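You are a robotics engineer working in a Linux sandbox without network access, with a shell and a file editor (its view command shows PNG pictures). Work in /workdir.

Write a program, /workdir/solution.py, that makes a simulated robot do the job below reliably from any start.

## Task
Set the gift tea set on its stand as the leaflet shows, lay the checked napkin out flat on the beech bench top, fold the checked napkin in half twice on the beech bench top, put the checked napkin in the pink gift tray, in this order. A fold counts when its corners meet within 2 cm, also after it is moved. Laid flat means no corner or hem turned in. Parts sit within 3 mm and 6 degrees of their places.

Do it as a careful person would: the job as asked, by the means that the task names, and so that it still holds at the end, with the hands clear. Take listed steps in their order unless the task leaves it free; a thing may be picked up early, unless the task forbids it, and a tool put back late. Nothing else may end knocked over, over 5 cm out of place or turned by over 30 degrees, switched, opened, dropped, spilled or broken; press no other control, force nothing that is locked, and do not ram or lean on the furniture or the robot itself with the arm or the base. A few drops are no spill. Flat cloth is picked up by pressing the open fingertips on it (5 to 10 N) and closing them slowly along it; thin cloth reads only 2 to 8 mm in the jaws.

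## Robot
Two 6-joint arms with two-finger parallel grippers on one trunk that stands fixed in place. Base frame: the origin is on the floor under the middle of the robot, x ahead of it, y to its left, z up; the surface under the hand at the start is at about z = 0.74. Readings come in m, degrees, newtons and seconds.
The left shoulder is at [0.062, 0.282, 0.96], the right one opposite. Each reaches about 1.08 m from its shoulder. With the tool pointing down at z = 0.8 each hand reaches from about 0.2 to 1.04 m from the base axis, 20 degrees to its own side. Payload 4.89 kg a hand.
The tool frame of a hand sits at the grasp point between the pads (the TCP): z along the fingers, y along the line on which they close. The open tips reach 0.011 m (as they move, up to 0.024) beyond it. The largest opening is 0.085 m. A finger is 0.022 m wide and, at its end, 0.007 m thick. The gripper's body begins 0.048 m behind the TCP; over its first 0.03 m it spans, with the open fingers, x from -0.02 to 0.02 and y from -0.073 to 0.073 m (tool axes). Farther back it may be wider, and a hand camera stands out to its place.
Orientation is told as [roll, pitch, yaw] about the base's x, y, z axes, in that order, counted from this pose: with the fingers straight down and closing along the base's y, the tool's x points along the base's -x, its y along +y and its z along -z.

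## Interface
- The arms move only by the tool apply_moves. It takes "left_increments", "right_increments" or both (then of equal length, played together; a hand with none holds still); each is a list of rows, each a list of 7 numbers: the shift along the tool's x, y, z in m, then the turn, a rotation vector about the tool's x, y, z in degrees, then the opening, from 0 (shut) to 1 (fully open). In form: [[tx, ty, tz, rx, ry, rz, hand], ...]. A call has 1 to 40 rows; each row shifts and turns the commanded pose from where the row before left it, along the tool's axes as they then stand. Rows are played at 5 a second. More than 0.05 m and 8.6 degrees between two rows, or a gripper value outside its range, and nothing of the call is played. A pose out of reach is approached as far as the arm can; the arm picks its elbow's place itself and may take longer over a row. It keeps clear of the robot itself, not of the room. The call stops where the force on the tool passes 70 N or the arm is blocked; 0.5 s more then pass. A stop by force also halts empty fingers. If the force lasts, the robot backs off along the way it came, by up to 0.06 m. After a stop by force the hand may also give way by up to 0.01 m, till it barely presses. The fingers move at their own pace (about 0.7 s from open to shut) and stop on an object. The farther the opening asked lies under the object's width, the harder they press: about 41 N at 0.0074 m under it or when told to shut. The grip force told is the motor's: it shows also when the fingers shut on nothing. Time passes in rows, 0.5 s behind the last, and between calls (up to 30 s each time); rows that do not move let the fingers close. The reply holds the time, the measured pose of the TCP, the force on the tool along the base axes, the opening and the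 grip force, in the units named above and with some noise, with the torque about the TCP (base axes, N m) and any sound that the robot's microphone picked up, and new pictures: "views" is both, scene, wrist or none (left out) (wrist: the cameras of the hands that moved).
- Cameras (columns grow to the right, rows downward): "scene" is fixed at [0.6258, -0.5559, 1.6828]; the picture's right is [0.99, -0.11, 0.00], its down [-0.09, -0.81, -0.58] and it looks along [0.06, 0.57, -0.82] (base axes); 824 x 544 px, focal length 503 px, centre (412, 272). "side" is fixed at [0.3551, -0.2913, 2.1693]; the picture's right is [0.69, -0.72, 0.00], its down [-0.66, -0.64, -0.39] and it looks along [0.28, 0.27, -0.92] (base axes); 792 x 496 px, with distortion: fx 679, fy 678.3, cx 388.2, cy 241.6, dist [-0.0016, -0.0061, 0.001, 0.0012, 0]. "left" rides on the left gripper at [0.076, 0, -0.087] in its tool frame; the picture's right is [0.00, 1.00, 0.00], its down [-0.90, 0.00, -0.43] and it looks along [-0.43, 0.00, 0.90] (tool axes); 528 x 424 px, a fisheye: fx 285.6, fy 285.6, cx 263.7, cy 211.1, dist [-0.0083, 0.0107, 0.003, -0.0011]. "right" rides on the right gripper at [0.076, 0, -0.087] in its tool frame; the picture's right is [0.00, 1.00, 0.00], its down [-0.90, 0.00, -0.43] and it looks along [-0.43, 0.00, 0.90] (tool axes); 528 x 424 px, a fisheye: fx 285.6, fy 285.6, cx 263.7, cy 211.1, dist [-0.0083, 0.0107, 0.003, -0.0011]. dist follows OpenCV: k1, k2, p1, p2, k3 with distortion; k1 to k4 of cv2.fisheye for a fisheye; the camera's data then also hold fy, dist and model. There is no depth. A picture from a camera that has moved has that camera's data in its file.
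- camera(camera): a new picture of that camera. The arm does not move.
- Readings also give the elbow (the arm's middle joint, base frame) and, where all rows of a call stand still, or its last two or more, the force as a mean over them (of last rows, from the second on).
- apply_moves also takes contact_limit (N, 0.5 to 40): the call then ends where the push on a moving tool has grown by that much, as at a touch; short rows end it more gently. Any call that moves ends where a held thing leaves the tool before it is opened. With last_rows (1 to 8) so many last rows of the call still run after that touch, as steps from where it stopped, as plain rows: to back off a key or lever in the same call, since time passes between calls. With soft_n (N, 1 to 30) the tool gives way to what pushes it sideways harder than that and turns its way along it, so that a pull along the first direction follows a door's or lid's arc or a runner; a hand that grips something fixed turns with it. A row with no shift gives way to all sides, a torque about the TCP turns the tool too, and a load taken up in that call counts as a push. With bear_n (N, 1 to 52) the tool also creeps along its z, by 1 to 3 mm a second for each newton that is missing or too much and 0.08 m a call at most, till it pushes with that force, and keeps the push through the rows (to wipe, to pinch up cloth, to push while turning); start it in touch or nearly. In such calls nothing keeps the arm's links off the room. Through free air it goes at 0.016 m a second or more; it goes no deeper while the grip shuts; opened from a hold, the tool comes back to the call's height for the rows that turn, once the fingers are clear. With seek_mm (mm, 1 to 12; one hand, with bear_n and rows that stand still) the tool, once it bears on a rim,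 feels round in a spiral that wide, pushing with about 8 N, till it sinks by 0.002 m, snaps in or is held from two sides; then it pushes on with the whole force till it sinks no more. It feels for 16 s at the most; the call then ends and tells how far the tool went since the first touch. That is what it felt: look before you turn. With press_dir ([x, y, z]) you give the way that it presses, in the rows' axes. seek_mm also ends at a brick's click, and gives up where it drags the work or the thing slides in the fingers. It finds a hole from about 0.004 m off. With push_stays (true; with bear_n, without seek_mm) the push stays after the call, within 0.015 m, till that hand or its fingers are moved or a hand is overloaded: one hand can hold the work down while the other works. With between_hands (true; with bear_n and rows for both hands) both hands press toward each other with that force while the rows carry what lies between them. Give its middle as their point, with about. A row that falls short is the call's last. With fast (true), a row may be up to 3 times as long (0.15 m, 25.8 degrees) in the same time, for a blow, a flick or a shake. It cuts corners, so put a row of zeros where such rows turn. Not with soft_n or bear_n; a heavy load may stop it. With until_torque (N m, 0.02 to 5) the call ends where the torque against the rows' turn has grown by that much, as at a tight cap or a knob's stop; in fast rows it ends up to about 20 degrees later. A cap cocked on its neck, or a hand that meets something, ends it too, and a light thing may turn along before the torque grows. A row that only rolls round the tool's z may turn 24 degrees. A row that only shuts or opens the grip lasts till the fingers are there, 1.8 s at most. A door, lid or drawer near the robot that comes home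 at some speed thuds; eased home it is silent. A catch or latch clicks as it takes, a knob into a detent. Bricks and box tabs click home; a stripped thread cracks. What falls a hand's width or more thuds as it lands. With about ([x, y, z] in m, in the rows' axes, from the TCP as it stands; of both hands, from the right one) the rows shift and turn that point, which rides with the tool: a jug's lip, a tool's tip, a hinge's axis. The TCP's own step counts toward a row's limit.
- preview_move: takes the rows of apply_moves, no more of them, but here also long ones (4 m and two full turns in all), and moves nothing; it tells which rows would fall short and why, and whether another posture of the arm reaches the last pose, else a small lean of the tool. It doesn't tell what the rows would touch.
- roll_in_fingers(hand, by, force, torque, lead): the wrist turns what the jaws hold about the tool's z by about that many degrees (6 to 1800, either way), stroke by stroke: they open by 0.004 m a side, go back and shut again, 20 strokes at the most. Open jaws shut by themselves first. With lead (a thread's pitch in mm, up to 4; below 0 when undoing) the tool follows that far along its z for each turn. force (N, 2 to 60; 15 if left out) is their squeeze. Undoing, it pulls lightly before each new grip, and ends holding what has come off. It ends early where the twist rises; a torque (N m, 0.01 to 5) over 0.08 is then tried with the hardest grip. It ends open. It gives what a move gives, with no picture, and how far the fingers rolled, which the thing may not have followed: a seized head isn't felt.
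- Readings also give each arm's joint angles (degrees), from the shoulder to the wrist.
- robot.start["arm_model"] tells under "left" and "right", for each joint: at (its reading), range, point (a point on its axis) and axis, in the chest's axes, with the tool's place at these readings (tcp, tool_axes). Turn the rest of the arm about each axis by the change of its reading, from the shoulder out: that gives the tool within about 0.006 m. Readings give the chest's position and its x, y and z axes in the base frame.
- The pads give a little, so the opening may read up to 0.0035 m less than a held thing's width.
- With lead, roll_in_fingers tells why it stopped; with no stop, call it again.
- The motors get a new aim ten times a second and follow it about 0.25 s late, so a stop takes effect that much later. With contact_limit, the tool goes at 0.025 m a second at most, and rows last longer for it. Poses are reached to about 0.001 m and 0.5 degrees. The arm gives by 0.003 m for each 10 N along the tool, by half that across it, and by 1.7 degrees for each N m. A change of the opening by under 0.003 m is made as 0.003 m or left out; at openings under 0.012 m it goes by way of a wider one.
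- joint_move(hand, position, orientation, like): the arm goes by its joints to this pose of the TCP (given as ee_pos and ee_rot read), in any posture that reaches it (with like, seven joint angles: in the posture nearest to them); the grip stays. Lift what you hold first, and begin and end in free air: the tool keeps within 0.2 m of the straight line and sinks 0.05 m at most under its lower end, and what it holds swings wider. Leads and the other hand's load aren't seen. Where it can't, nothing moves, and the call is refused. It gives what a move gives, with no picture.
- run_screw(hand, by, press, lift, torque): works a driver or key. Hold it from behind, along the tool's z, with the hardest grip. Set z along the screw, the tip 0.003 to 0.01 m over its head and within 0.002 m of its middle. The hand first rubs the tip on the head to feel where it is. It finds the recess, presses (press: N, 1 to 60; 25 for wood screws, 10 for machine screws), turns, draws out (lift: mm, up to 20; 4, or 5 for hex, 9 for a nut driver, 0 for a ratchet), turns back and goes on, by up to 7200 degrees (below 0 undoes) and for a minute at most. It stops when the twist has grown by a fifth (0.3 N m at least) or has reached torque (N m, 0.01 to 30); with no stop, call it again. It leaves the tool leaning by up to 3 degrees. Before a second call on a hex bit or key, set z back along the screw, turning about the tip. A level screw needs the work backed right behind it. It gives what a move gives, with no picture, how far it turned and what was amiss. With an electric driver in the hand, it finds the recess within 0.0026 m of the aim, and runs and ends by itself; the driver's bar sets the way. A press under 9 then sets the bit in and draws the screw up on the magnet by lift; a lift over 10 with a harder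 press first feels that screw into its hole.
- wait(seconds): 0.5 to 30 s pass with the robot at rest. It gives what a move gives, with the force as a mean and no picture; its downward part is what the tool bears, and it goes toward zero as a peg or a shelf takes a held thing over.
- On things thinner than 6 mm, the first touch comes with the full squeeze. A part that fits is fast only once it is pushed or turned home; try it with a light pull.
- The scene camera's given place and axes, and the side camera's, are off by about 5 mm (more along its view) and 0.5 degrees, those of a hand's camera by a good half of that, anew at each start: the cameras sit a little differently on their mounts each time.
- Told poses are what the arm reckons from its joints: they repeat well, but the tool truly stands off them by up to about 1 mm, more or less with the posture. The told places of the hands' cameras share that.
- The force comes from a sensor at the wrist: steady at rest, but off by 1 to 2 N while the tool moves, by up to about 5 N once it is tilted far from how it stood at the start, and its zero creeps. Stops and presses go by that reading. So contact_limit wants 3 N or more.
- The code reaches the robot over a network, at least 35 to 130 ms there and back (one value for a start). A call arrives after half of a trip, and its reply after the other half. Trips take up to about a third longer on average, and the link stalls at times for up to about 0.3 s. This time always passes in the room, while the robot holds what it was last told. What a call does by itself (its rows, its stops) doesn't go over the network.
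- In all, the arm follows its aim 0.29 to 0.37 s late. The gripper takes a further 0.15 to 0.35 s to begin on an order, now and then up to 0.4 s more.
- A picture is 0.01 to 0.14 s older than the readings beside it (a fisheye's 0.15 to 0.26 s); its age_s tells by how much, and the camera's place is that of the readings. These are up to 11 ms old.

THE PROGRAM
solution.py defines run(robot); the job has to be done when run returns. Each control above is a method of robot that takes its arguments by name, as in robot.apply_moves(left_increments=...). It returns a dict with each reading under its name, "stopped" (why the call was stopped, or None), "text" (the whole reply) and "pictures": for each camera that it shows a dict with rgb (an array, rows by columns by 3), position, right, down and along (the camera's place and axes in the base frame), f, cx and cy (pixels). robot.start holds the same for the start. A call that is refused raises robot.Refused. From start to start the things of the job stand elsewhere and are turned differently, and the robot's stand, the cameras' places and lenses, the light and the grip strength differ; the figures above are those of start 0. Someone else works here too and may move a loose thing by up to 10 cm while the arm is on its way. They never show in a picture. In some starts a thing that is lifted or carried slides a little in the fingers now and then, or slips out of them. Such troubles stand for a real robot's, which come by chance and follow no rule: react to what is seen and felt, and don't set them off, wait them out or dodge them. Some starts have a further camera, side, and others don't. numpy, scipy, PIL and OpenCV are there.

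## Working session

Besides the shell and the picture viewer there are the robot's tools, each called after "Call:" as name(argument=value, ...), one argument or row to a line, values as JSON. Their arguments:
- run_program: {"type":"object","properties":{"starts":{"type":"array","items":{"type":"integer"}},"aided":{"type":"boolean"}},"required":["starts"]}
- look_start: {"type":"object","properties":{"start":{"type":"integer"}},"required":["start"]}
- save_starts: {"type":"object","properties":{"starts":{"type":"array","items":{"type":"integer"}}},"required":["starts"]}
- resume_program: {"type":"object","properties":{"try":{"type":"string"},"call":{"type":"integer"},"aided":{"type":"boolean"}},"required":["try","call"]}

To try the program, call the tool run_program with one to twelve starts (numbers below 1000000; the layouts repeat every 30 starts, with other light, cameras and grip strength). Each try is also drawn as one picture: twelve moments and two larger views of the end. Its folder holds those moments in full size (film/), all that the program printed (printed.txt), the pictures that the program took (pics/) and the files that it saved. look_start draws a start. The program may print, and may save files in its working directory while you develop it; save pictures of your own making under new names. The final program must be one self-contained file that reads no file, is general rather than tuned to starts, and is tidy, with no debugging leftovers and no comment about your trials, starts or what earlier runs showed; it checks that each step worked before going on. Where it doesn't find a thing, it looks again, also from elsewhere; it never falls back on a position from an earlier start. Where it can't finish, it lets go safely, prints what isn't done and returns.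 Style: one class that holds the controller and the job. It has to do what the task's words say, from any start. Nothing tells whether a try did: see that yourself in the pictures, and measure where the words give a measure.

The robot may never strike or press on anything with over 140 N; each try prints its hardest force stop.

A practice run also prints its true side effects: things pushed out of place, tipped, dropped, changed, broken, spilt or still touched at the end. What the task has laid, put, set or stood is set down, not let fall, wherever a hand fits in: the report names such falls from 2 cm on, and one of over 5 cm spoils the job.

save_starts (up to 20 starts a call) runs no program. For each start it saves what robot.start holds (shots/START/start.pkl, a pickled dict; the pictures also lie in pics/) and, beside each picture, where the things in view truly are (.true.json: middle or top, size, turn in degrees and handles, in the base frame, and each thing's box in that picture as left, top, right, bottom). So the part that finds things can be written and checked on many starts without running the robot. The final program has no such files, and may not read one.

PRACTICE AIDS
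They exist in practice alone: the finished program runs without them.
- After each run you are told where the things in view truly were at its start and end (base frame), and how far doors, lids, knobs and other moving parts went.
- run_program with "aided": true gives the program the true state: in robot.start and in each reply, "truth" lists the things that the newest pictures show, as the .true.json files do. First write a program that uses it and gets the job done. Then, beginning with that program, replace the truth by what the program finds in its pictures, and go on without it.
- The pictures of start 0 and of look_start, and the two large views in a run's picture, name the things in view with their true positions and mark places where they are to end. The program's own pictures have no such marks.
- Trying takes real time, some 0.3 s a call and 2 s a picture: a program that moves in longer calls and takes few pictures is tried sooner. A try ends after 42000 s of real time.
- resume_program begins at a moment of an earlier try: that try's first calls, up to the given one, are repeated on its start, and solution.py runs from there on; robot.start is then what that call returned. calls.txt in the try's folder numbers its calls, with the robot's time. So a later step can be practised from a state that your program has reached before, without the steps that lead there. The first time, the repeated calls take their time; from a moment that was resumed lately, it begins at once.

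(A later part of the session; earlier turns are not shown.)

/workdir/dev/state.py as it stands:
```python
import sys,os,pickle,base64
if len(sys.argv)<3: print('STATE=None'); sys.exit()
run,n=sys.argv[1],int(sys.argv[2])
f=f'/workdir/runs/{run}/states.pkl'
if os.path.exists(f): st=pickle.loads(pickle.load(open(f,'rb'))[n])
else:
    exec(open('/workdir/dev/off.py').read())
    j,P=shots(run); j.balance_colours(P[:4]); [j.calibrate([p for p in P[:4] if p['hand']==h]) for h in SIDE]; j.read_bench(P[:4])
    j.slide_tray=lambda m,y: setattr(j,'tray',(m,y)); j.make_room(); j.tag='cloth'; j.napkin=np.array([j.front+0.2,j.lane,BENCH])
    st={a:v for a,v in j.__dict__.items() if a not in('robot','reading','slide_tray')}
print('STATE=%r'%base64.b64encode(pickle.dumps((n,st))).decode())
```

```bash
cd /workdir && ls && wc -l src/*.py dev/*.py dev/*.txt && cat mk.sh && cat src/f_cloth.py
```

```text
__pycache__
dev
lg.sh
mk.sh
mont.py
pics
runs
shots
solution.py
src
start0
truth.py
v
   225 src/a_head.py
   178 src/a_model.py
   235 src/b_motion.py
   146 src/c_scene.py
   349 src/d_tea.py
    56 src/e_tray.py
   505 src/f_cloth.py
    74 dev/base.py
    82 dev/base2.py
    23 dev/cam.py
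    14 dev/e1.py
    14 dev/e10.py
    22 dev/e11.py
    26 dev/e2.py
    11 dev/e3.py
    14 dev/e4.py
    18 dev/e5.py
    35 dev/e6.py
    30 dev/e7.py
    17 dev/e8.py
    25 dev/e9.py
    35 dev/kin.py
    55 dev/log.py
    15 dev/m1.py
     4 dev/m2.py
    33 dev/m3.py
    11 dev/m4.py
     7 dev/m5.py
     5 dev/m6.py
    24 dev/off.py
    16 dev/sim.py
    11 dev/state.py
    16 dev/t_after.py
    40 dev/t_cal.py
    14 dev/t_camoff.py
     6 dev/t_col.py
    25 dev/t_dry.py
    38 dev/t_fing.py
    18 dev/t_first.py
    18 dev/t_fit0.py
     9 dev/t_fit1.py
    11 dev/t_fold.py
    15 dev/t_fold2.py
    14 dev/t_fold3.py
    15 dev/t_fold4.py
    13 dev/t_folded.py
    14 dev/t_home.py
     9 dev/t_id.py
    18 dev/t_load.py
    24 dev/t_mask.py
    17 dev/t_noplan.py
    32 dev/t_pair.py
    19 dev/t_pair0.py
    17 dev/t_parts.py
     8 dev/t_peek.py
    26 dev/t_plan.py
    12 dev/t_rel.py
     7 dev/t_restand.py
    22 dev/t_ridge.py
    13 dev/t_sc.py
    28 dev/t_seat.py
    15 dev/t_seq.py
    49 dev/t_shape.py
    11 dev/t_stand.py
    16 dev/t_stock.py
    20 dev/t_stock2.py
     7 dev/t_survey.py
    22 dev/t_tips.py
    14 dev/t_twist.py
    21 dev/t_why.py
    16 dev/t_x4.py
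     7 dev/t_yaw.py
     9 dev/tools.py
    25 dev/x1.py
    33 dev/x2.py
    18 dev/x3.py
    33 dev/x4.py
    34 dev/xx.py
   500 dev/f_cloth_arcfold.txt
  3683 total
cat src/[a-y]_*.py dev/log.py dev/$1.py > solution.py
python3 dev/state.py $2 $3 >> solution.py
python3 -m py_compile solution.py

    # ------------------------------------------------------------------ seeing the napkin

    def outline(self, pictures, middle, half, cell):
        """The napkin round middle as seen from above: its border in steps of 1 mm, anticlockwise; or None."""
        image, seen, places = self.plan_view(pictures, middle - half, middle + half, cell, BENCH + 0.002)
        on_bench = (places[..., 0] > self.front) & (places[..., 1] > self.right_edge)
        mask = self.cloth_mask(image, seen & on_bench, cell)
        if not mask.any():
            return None
        cells = cv2.findContours(mask.astype(np.uint8), cv2.RETR_EXTERNAL, cv2.CHAIN_APPROX_NONE)[0][0][:, 0, ::-1]
        border = gaussian_filter1d(places[cells[:, 0], cells[:, 1]], 0.0012 / cell, axis=0, mode="wrap")
        border = border if np.cross(border, np.roll(border, -1, 0))[:, 2].sum() > 0 else border[::-1]
        way = np.r_[0, np.cumsum(np.linalg.norm(np.diff(border, axis=0), axis=1))]
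        border = np.column_stack([np.interp(np.arange(0, way[-1], 0.001), way, column) for column in border.T])
        seen[[0, -1]] = seen[:, [0, -1]] = False
        (xx, xy), (_, yy) = (np.gradient(slope) for slope in np.gradient(tones(image, 0.002 / cell)[0]))
        weave = (xx - yy + 2j * xy) ** 2 / (np.hypot(xx - yy, 2 * xy) + 1e-9)
        inner = grown(mask, -0.005 / cell)
        return {"border": border, "area": mask.sum() * cell ** 2, "middle": level(places[mask].mean(0), BENCH),
                "cut": places[mask & grown(~seen & on_bench, 3)], "inner": places[inner], "weave": weave[inner],
                "hidden": places[~seen | ~on_bench][::3]}

    def see_napkin(self, hands=("right", "left"), distance=0.44, whole=True):
        """The napkin's outline, from further viewpoints until all of it is in the pictures."""
        pictures, target, view = [], self.napkin, None
        for attempt in range(4):
            if target is not None:
                picture = self.look(hands, target, distance if attempt == 0 else 0.34, tilts=(5, 18, 30, 42))
                pictures += [picture] if picture else []
                view = self.outline(pictures, self.napkin, 0.36, 0.00125)
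            if view is None and whole:
                pictures = self.overview(0.04 * attempt)
                view = self.outline(pictures, np.array([0.65, 0.0, BENCH]), 0.6, 0.002)
            if view is not None:
                self.napkin = view["middle"]
                if len(view["cut"]) < 10 or not whole:
                    break
                target = level(view["cut"][len(view["cut"]) // 2] + self.napkin, 2 * BENCH) / 2
        if view is None:
            raise Trouble("the napkin was not found")
        return view

    @staticmethod
    def line_through(points):
        middle = points.mean(0)
        direction = np.linalg.svd(points - middle, full_matrices=False)[2][0]
        return middle, direction * np.sign(direction @ (points[-1] - points[0]))

    @staticmethod
    def crossing(a, b):
        return a[0] + a[1] * np.cross(b[0] - a[0], b[1])[2] / np.cross(a[1], b[1])[2]

    @staticmethod
    def along_checks(view, point, direction):
        """1 if the checks round the point run along the direction, -1 if they run slantwise to it."""
        weave = view["weave"][np.linalg.norm(view["inner"] - point, axis=1) < 0.02]
        return (weave.sum() * (direction[0] - 1j * direction[1]) ** 4).real / (np.abs(weave).sum() + 1e-9)

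    def corners(self, view):
        """Corners of the napkin that lie free: right angles of the border whose legs follow the checks."""
        border, found = view["border"], []
        for near, far in ((5, 26), (15, 42)):
            legs = [np.roll(border, -s * far, 0) - np.roll(border, -s * near, 0) for s in (1, -1)]
            opening = np.degrees(np.arctan2(np.cross(*legs)[:, 2], (legs[0] * legs[1]).sum(1)))
            crooked = 2 * (far - near) - 1000 * sum(np.linalg.norm(leg, axis=1) for leg in legs)
            chord = np.linalg.norm(np.roll(border, near, 0) - np.roll(border, -near, 0), axis=1)
            cost = np.abs(opening - 90) / 20 + crooked / 1.5
            candidates = np.flatnonzero(cost < 1.3)
            for i in candidates[np.argsort(cost[candidates] + 0.3 * chord[candidates] / (0.001 * near))]:
                lines = [self.line_through(border[(i + s * np.arange(near, far)) % len(border)]) for s in (1, -1)]
                point, inward = self.crossing(*lines), unit(lines[0][1] + lines[1][1])
                if any(np.linalg.norm(point - corner["point"]) < 0.025 for corner in found):
                    continue
                aligned = -self.along_checks(view, point + 0.027 * inward, inward)
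                around = border[(i + np.arange(-20, 21)) % len(border)]
                tip = around[(around @ inward).argmin()]
                hidden = len(view["hidden"]) and np.linalg.norm(view["hidden"] - tip, axis=1).min() < 0.012
                if aligned > 0.25 and not hidden:
                    found.append({"point": point, "tip": tip, "inward": inward, "hems": [line[1] for line in lines], "index": i,
                                  "quality": aligned - 0.3 * cost[i] - 20 * np.linalg.norm(point - tip)})
        return sorted(found, key=lambda corner: -corner["quality"])

    def quadrangle(self, view):
        """The four-sided figure that the border follows: its corners, how much each lacks, and the deepest bay."""
        border = view["border"]
        middle, yaw, sides = rectangle(border)
        lines, stretches = [], []
        for k in range(4):
            out, along = heading(yaw + 90 * k), heading(yaw + 90 * k + 90)
            depth, offset = sides[k % 2] / 2 - (border - middle) @ out, (border - middle) @ along
            stretch = (np.abs(offset) < sides[1 - k % 2] / 2 - 0.035) & (depth < min(sides) / 2)
            if stretch.sum() < 40:
                return None
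            points = border[stretch][np.argsort(offset[stretch])]
            keep = np.ones(len(points), bool)
            for _ in range(3):
                line = self.line_through(points[keep])
                inside = (points - line[0]) @ np.cross(UP, line[1])
                keep = inside <= max(0.002, np.median(inside))
            lines.append(line)
            stretches.append(np.column_stack([points, inside]))
        points = np.array([self.crossing(a, b) for a, b in zip(lines, lines[1:] + lines[:1])])
        lack, stretches = np.linalg.norm(border - points[:, None], axis=-1).min(1), np.vstack(stretches)
        apart = (np.linalg.norm(stretches[:, None, :3] - points, axis=-1) > 0.015 + 1.6 * lack).all(1)
        return {"points": points, "lack": lack, "bay": stretches[apart, 3].max(initial=0.0),
                "sides": np.linalg.norm(np.roll(points, -1, 0) - points, axis=1)}

    def spots(self, view):
        """Where the napkin can be pinched: its corners, then other points at which the border sticks out."""
        border, spots = view["border"], self.corners(view)
        ahead, behind = np.roll(border, -18, 0) - border, np.roll(border, 18, 0) - border
        sharpness = np.cross(ahead, behind)[:, 2] / 0.018 ** 2
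        for i in np.argsort(-sharpness):
            if sharpness[i] > -0.1 and all(np.linalg.norm(border[i] - spot["tip"]) > 0.04 for spot in spots):
                spots.append({"point": border[i], "tip": border[i], "inward": unit(np.cross(UP, ahead[i] - behind[i])),
                              "hems": [unit(ahead[i]), unit(behind[i])], "index": i, "quality": 0.3 * sharpness[i] - 1})
        return spots

    def hem_pairs(self, view, spots):
        """Pairs of spots, anticlockwise, with the border's length between them; those most likely joined by a hem first."""
        border, pairs = view["border"], []
        hemlike = [self.along_checks(view, point, unit(ahead - behind))
                   for point, ahead, behind in zip(border[::10], np.roll(border, -6, 0)[::10], np.roll(border, 6, 0)[::10])]
        for a, b in itertools.permutations(spots, 2):
            steps = (b["index"] - a["index"]) % len(border)
            if 0.15 < np.linalg.norm(a["point"] - b["point"]) < 0.315 and steps < 400:
                passed = sum(25 < (spot["index"] - a["index"]) % len(border) < steps - 25 for spot in spots if spot["quality"] > -0.4)
                rank = a["quality"] + b["quality"] - 0.009 * max(0, abs(steps - 290) - 10) - 0.3 * passed
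                rank += 0.7 * np.take(hemlike, a["index"] // 10 + np.arange(2, steps // 10 - 1), mode="wrap").mean()
                pairs.append((rank, a, b, steps / 1000))
        return sorted(pairs, key=lambda pair: -pair[0])

    # ------------------------------------------------------------------ handling the napkin

    def pinch_poses(self, spot, axes, gather=GATHER):
        """Poses above the spot, with the fingers down astride the napkin's border, and with them shut."""
        half = gather / 2 + 0.003
        down = self.touching(level(spot["tip"] + (gather - half) * spot["inward"], BENCH + 0.004), axes, 2 * half / JAWS)
        return (down[0] + 0.08 * UP, axes), down, (down[0] + 0.7 * half * spot["inward"], axes)

    def pinch_ways(self, hand, spot, leans=(0, 20, -20)):
        """Tool axes with which that hand can pinch there."""
        sides = [s * np.cross(UP, spot["inward"]) for s in (1, -1)]
        ways = [tool(side, side, lean) for lean in leans for side in sides]
        return [axes for axes in ways if all(reach(hand, *pose) for pose in self.pinch_poses(spot, axes))
                and self.clear({hand: self.pinch_poses(spot, axes)[1]}, 0.5)]

    def pinch(self, grips, gather=GATHER, exact=False):
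        """Pinches the napkin (hand -> spot, axes); the inner finger stays where it is set down.

        Unless the spots are exact, they are corrected by a look from close by."""
        self.travel({hand: self.pinch_poses(*grip, gather)[0] for hand, grip in grips.items()},
                    (gather + 0.006) / JAWS, BENCH + 0.08)
        poses = {}
        for hand, (spot, axes) in grips.items():
            view = self.outline([self.shoot(hand)], spot["tip"], 0.07, 0.0007)
            offsets = view["border"] - spot["tip"] if view else np.ones((1, 3))
            offsets = offsets[np.linalg.norm(offsets, axis=1) < 0.025]
            outermost = offsets @ spot["inward"] + 0.4 * np.abs(offsets @ np.cross(UP, spot["inward"]))
            if len(offsets) < 10 or np.linalg.norm(offsets[outermost.argmin()]) > 0.022:
                raise Trouble("the napkin is not where it was seen")
            self.log('offset',hand,offsets[outermost.argmin()])
            poses[hand] = self.pinch_poses({**spot, "tip": spot["tip"] + offsets[outermost.argmin()] * (not exact)}, axes, gather)
        self.move({hand: [self.to(down[0] + 0.02 * UP), self.to(*down, rows=2)] for hand, (_, down, _) in poses.items()}, 0.03)
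        self.gather({hand: shut[0] - down[0] for hand, (_, down, shut) in poses.items()}, 4)

    def gather(self, shifts, rows):
        """Presses the open fingertips on the cloth and closes them along it, while each hand moves by its shift."""
        self.move({hand: [self.to(rows=4), self.to(self.pose(hand)[0] + shift, opening=0.12, rows=rows), self.to(opening=0)]
                   for hand, shift in shifts.items()}, bear_n=7)
        self.move({hand: [self.to(self.pose(hand)[0] + 0.015 * UP, rows=2)] for hand in shifts})
        self.log('pinched',{h:self.width(h) for h in shifts})
        if not all(self.holding(hand) for hand in shifts):
            raise Trouble("a pinch came up empty")

    def follow(self, stations, step=0.03):
        self.move({hand: [self.to(*station[hand]) for station in stations] for hand in stations[0]}, step)

    @staticmethod
    def release(station):
        """Stations by which leaning hands lift the upper finger off the cloth and draw the lower one out from under it."""
        return [{hand: (p + 0.015 * np.sign(axes[2, 1]) * axes[:, 1] - back * unit(level(axes[:, 2])) + up * UP, axes)
                 for hand, (p, axes) in station.items()} for back, up in ((0, 0), (0.045, 0.003), (0.045, 0.045))]

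    def let_go(self, station, retreat):
        """Opens the hands that stand at the station, and withdraws them to the retreat."""
        opened, out, raised = self.release(station)
        self.move({hand: [self.to(level(station[hand][0], opened[hand][0][2]), opening=0.1), self.to(*opened[hand], 0.35, 2),
                          self.to(rows=3), self.to(*out[hand], rows=4), self.to(*raised[hand], rows=2), self.to(*retreat[hand])]
                   for hand in station})

    def put_down(self):
        """Brings whatever cloth the hands still hold back onto the bench and lets go of it there."""
        holders = [hand for hand in SIDE if self.holding(hand)]
        with contextlib.suppress(Trouble):
            if holders and max(self.pose(hand)[0][2] for hand in holders) > BENCH + 0.07:
                if len(holders) == 1:
                    self.go(OTHER[holders[0]], self.to(opening=0.4), self.to(rows=3))
                    self.park(OTHER[holders[0]])
                self.napkin = np.array([self.front + 0.2, self.lane, BENCH])
< truncated lines 299-377 >
...values()])
                    self.pinch(grips)
                    self.spread(*plan)
                    return True
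        return False

    def draw_out(self, leads, view):
        """The right hand draws the napkin along the bench by one of these corners (spot, hem) and keeps hold of it."""
        self.park("left")
        for (spot, hem), x, bearing in itertools.product(leads, (0.17, 0.24), (90, 60, 120)):
            goal = np.array([self.front + x, max(self.lane - 0.15, self.right_edge + 0.12), BENCH])
            twist = Rotation.from_rotvec(swing(hem, heading(bearing))).as_matrix()
            moved = {"tip": goal, "inward": twist @ spot["inward"]}
            taut = np.linalg.norm(view["border"] - goal, axis=1).max() > 0.31
            path = [(0.12, 0.06)] if taut else [(0.27, 0.25), (0.27, 0.38), (0.2, 0.24), (0.09, 0.09)]
            for axes in self.pinch_ways("right", spot):
                above, _, shut = self.pinch_poses(spot, axes)
                end = tool(twist @ axes[:, 0])
                stations = [(shut[0] + 0.05 * UP, axes), *(self.touching(goal + [0, y, z], end) for y, z in path),
                            (self.pinch_poses(moved, end)[2][0] + 0.012 * UP, end)]
                stations = [{"right": pose} for pose in stations]
                if self.carriable(stations) and self.route({"right": above}, BENCH + 0.08):
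                    self.log('draw',spot['tip'],spot['quality'],taut,bearing)
                    self.pinch({"right": (spot, axes)})
                    self.follow(stations, 0.03)
                    self.napkin = goal + [0, 0.17, 0]
                    return (moved, end), twist @ hem
        raise Trouble("the napkin is out of reach")

    def spread_by_second(self, grip, hem):
        """With one corner in the right hand: the left takes the corner that trails behind it, and both spread the napkin."""
        held, choices = grip[0]["tip"] + GATHER * grip[0]["inward"], []
        for spot in self.spots(self.see_napkin(["left"], 0.38, whole=False)):
            chord = level(held - spot["point"])
            leg = min(spot["hems"], key=lambda leg: angle(leg, chord))
            if 0.17 < np.linalg.norm(chord) < 0.31:
                choices.append((spot["quality"] - 10 * abs(np.linalg.norm(chord) - 0.27) - angle(leg, chord) / 60, spot, leg))
        for rank, spot, leg in sorted(choices, key=lambda choice: -choice[0])[:4]:
            for axes in self.pinch_ways("left", spot):
                plan = self.plan_spread({"left": (spot, axes), "right": grip}, {"left": leg, "right": hem})
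                if plan and self.route({"left": self.pinch_poses(spot, axes)[0]}, BENCH + 0.08):
                    self.log('second',rank,spot['tip'],spot['quality'])
                    self.pinch({"left": (spot, axes)})
                    self.spread(*plan)
                    return
        raise Trouble("no second corner is in reach")

    def settle(self, corner, inward, turned=0.0):
        """Strokes a curled corner outward with the open fingers, then bends its crease back with half a pinch."""
        opening, ways = 0.034 / JAWS, []
        for hand, side, lean in itertools.product(SIDE, (1, -1), (0, 20, -20)):
            axes = tool(side * np.cross(UP, inward), np.cross(UP, inward), lean)
            poses = [self.touching(level(corner + (0.017 + d) * inward, BENCH + z), axes, opening)
                     for d, z in ((0.03 + 2 * turned, 0.04), (0.03 + 2 * turned, 0.005), (0.01, 0.005))]
            if all(reach(hand, *pose) for pose in poses) and self.clear({hand: poses[2]}, opening):
                ways.append((self.effort(hand, poses[0]) + 5 * abs(lean), hand, poses))
        if not ways:
            raise Trouble("a corner of the napkin is out of reach")
        _, hand, poses = min(ways, key=lambda way: way[0])
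        self.travel({hand: poses[0]}, opening, BENCH + 0.05)
        self.go(hand, self.to(*poses[1], rows=3), self.to(*poses[2]), step=0.008)
        self.go(hand, self.to(rows=5), self.to(self.pose(hand)[0] + 0.0055 * inward, opening=opening - 0.011 / JAWS, rows=2),
                self.to(rows=3), bear_n=7)
        self.go(hand, self.to(self.pose(hand)[0] + 0.04 * UP, rows=4))

    def settle_corners(self, shape, which):
        points = shape["points"]
        for i in which:
            self.settle(points[i], self.corner_of(points, i)["inward"], min(shape["lack"][i], 0.04))

    @staticmethod
    def corner_of(points, i):
        return {"tip": points[i], "inward": unit(unit(points[i - 1] - points[i]) + unit(points[(i + 1) % 4] - points[i]))}

    def lay_out(self, attempts=16):
        """Gets the napkin to lie flat, and returns its four corners."""
        strokes, stalled, best, lack = 0, 0, 0.0, 1.0
        for attempt in range(attempts):
            try:
                view = self.see_napkin()
                shape, slack = self.quadrangle(view), 0.0005 * attempt
                self.log('area',round(view['area']/0.09,3),shape and (shape['lack'],round(shape['bay'],4),shape['sides']))
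                if (shape and shape["bay"] < 0.008 + slack and np.abs(shape["sides"] - NAPKIN).max() < 0.011 + slack
                        and shape["lack"].max() < 0.042):
                    curled = shape["lack"] > 0.014 + slack * (strokes > 1)
                    if strokes == 0:
                        curled |= shape["points"][:, 0] > shape["points"][:, 0].mean()
                    if not curled.any():
                        return shape["points"]
                    if strokes == 0 or strokes < 3 and shape["lack"].max() < max(0.022, lack - 0.005):
                        strokes, lack = strokes + 1, shape["lack"].max()
                        self.settle_corners(shape, np.flatnonzero(curled))
                        continue
                strokes, stalled, best = 0, 0 if view["area"] > best else stalled + 1, max(best, 1.1 * view["area"])
                spots, crumpled = self.spots(view), view["area"] < 0.06
                pairs = self.hem_pairs(view, spots)
                likely = [pair for pair in pairs if not crumpled or pair[0] > 0.1 + 0.5 * stalled]
                if not self.spread_by_pair(likely, crumpled or stalled % 2 == 0):
                    leads = [min((a, a["hems"][0]), (b, b["hems"][1]), key=lambda lead: lead[0]["tip"][1]) for rank, a, b, _ in pairs[:3] if rank > -0.3]
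                    leads += [(spot, hem) for spot in spots for hem in spot["hems"]]
                    self.spread_by_second(*self.draw_out(leads[stalled % 4:], view))
            except Trouble as trouble:
                self.log('TROUBLE',trouble,self.reading['stopped'],self.reading['text'][-200:])
                self.put_down()
        raise Trouble("the napkin could not be laid flat")

    def make_room(self):
        """Chooses the strip of bench for the napkin and slides the tray out of it."""
        ends = [place[0][1] - np.abs(turn(UP, place[1])[1, :2]) @ size[:2] for place, size in ((self.stand, STAND), (self.board, BOARD))]
        self.lane = min(ends[0] - 0.235, ends[1] - 0.22, 0.0)
        self.slide_tray(np.array([self.front + 0.565, self.right_edge + 0.135, BENCH]), 0.0)

    # ------------------------------------------------------------------ folding the napkin

    def drape(self, grips, inward, length, goal, ahead, run=1.0):
        """Stations that lift the cloth by these pinches (hand -> point, axes) till it hangs, and draw it down to the goal.

        The cloth reaches by length from the pinches, now in the direction inward, in the end against ahead."""
        middle = np.mean([point for point, _ in grips.values()], 0)
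        twist = turn(UP, bearing_of(-ahead) - bearing_of(inward))
        steps = [(middle + d * length * inward, z, np.eye(3)) for d, z in ((0, 0.3), (0.3, 0.8), (0.8, 1.5))]
        steps += [(goal - run * d * length * ahead, z, twist)
                  for d, z in ((1.5, 1.5), (1.5, 1.1), (1.15, 0.92), (0.8, 0.72), (0.45, 0.42), (0.15, 0.1), (0, 0))]
        return [{hand: self.touching(level(place + turned @ (point - middle), BENCH + 0.008 + z * length), turned @ axes)
                 for hand, (point, axes) in grips.items()} for place, z, turned in steps]

    def leave(self, station, ahead):
        """Opens the hands that have laid the cloth down, with the rear fingers staying, and lifts them off it."""
        self.move({hand: [self.to(p + 0.012 * ahead, opening=0.03 / JAWS, rows=3), self.to(rows=3),
                          self.to(p + 0.012 * ahead + 0.07 * UP, rows=4)] for hand, (p, _) in station.items()})

    def plan_fold(self, points, edges, insets):
        """Poses astride a line across the napkin from the middle of one of these edges, the stations that
        lift it by that line and lay it down doubled, and the way the fold then faces; or None."""
        options, centre = [], np.array([self.front + 0.21, self.lane - 0.01, BENCH])
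        for edge, way, hands in itertools.product(edges, (1, -1), (("left", "right"), ("right", "left"))):
            a, b, c, d = np.roll(points, -edge, 0)
            line = unit(c + d - a - b)
            spots = ((a + b) / 2 + insets[0] * line, (c + d) / 2 - insets[1] * line)
            length = (np.linalg.norm(b - a) + np.linalg.norm(d - c)) / 4 - RIDGE / 2
            inward = way * np.cross(UP, line)
            square = 90 * np.round(bearing_of(-inward) / 90)
            for leans, sides in itertools.product(itertools.product((0, 12, 22, 30), repeat=2), itertools.product((1, -1), repeat=2)):
                grips = {hand: (spot, tool(side * out, out, lean))
                         for hand, spot, out, lean, side in zip(hands, spots, (-line, line), leans, sides)}
                cost = max(leans) + 0.3 * sum(leans) + 25 * abs(line[1]) * (len(edges) > 1) + 3 * np.sign(inward @ [1, -1, 0])
                options += [(cost + 40 * bool(quarter), grips, inward, length, heading(square + quarter)) for quarter in (0, 90, -90)]
        for _, grips, inward, length, ahead in sorted(options, key=lambda option: option[0]):
            down = {hand: self.touching(level(spot, BENCH + 0.005), axes, RIDGE / JAWS) for hand, (spot, axes) in grips.items()}
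            if self.free(down) and self.clear(down, RIDGE / JAWS):
                stations = self.drape(grips, inward, length, centre + (length - RIDGE / 2) / 2 * ahead, ahead)
                if all(map(self.clear, stations)) and self.carriable([down, *stations]):
                    return down, stations, ahead
        return None

    def lies_at(self, points, pictures):
        """Whether the pictures show the napkin still lying between these corners."""
        image, seen, places = self.plan_view(pictures, points.min(0) - 0.04, points.max(0) + 0.04, 0.002)
        blue, green, _ = tones(image)
        outside = np.max([(places - a) @ unit(np.cross(b - a, UP)) for a, b in zip(points, np.roll(points, -1, 0))], 0)
        on_bench = seen & (places[..., 0] > self.front) & (box_gap(places, self.stand, STAND) > 0.02)
        wrong = np.where((blue > 0.27) & (green > -0.15), (outside > 0.008) & (outside < 0.03), outside < -0.008)
        self.log('wrong',(wrong & on_bench).sum())
        return grown(wrong & on_bench, -1).sum() < 100

    def see_folded(self, spine, sides):
        """The corners of the folded napkin, those of the edge that faces spine first; checks its shape and side lengths."""
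        shape = self.quadrangle(self.see_napkin())
        self.log('folded',shape)
        if shape:
            first = np.argmax((shape["points"] + np.roll(shape["points"], -1, 0)) @ spine)
            errors = np.roll(shape["sides"], -first) - np.tile(sides, 2)
            if np.abs(errors).max() < 0.012 and shape["bay"] < 0.009 and shape["lack"].max() < 0.02:
                return np.roll(shape["points"], -first, 0)
        raise Trouble("the napkin's edges do not meet")

    def fold(self, points, first):
        """Folds the napkin in half: pinches a ridge across its middle, lifts it by that and lays it down doubled."""
        plan = self.plan_fold(points, *(((0, 1), (0.028, 0.028)) if first else ((0,), (0.02, 0.042))))
        if plan is None:
            raise Trouble("the arms do not reach for the fold")
        down, stations, ahead = plan
        self.travel({hand: (p + 0.07 * UP, axes) for hand, (p, axes) in down.items()}, RIDGE / JAWS, BENCH + 0.07)
        if not self.lies_at(points, [self.shoot(hand) for hand in SIDE]):
            raise Trouble("the napkin is not where it was seen")
        self.move({hand: [self.to(p + 0.02 * UP), self.to(p, rows=2)] for hand, (p, _) in down.items()}, 0.03)
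        self.gather({hand: np.zeros(3) for hand in SIDE}, 7)
        self.follow(stations[:5], 0.02)
        self.follow(stations[5:], 0.015)
        self.leave(stations[-1], ahead)
        self.nap('released')
        self.napkin = np.mean([p for p, _ in stations[-1].values()], 0)
        return self.see_folded(ahead, (NAPKIN if first else NAPKIN / 2, NAPKIN / 2))

    def fetch_tray(self, points):
        """Slides the tray as near to its own place as the napkin with these corners lets it."""
        border = np.linspace(points, np.roll(points, 1, 0), 12).reshape(-1, 3)
        aside = np.array([self.tray_home[0][0], self.right_edge + 0.125, BENCH])
        middles = np.vstack([np.linspace(self.tray_home[0], aside, 6)[1:], np.linspace(aside, self.tray[0], 20)])
        for place in [self.tray_home] + [(middle, 0.0) for middle in middles]:
            way = zip(np.linspace(self.tray[0], place[0], 15), np.linspace(self.tray[1], place[1], 15))
            if all(box_gap(border, station, TRAY).min() > 0.03 for station in way):
                self.slide_tray(*place)
                break

    def load_tray(self, points):
        """Lifts the folded napkin by the middle of its first edge and lays it into the tray, open edge first."""
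        middle, inward = (points[0] + points[1]) / 2, unit(np.cross(UP, points[1] - points[0]))
        depth = 2 * (points.mean(0) - middle) @ inward
        spot, plans = {"tip": middle, "inward": inward}, []
        self.park("left")
        for axes, quarter in itertools.product(self.pinch_ways("right", spot, (0,)), range(4)):
            ahead = heading(self.tray[1] + 90 * quarter)
            stations = self.drape({"right": (middle + GATHER * inward, axes)}, inward, depth - GATHER,
                                  self.tray[0] + (depth / 2 - GATHER + 0.006) * ahead, ahead, 0.88)
            if self.carriable(stations):
                plans.append((angle(inward, -ahead), axes, ahead, stations))
        if not plans:
            raise Trouble("the arm does not reach from the napkin to the tray")
        _, axes, ahead, stations = min(plans, key=lambda plan: plan[0])
        self.pinch({"right": (spot, axes)})
        self.follow(stations[:5], 0.02)
        self.follow(stations[5:], 0.015)
        self.leave(stations[-1], ahead)
        self.napkin = self.tray[0]
        return ahead
```

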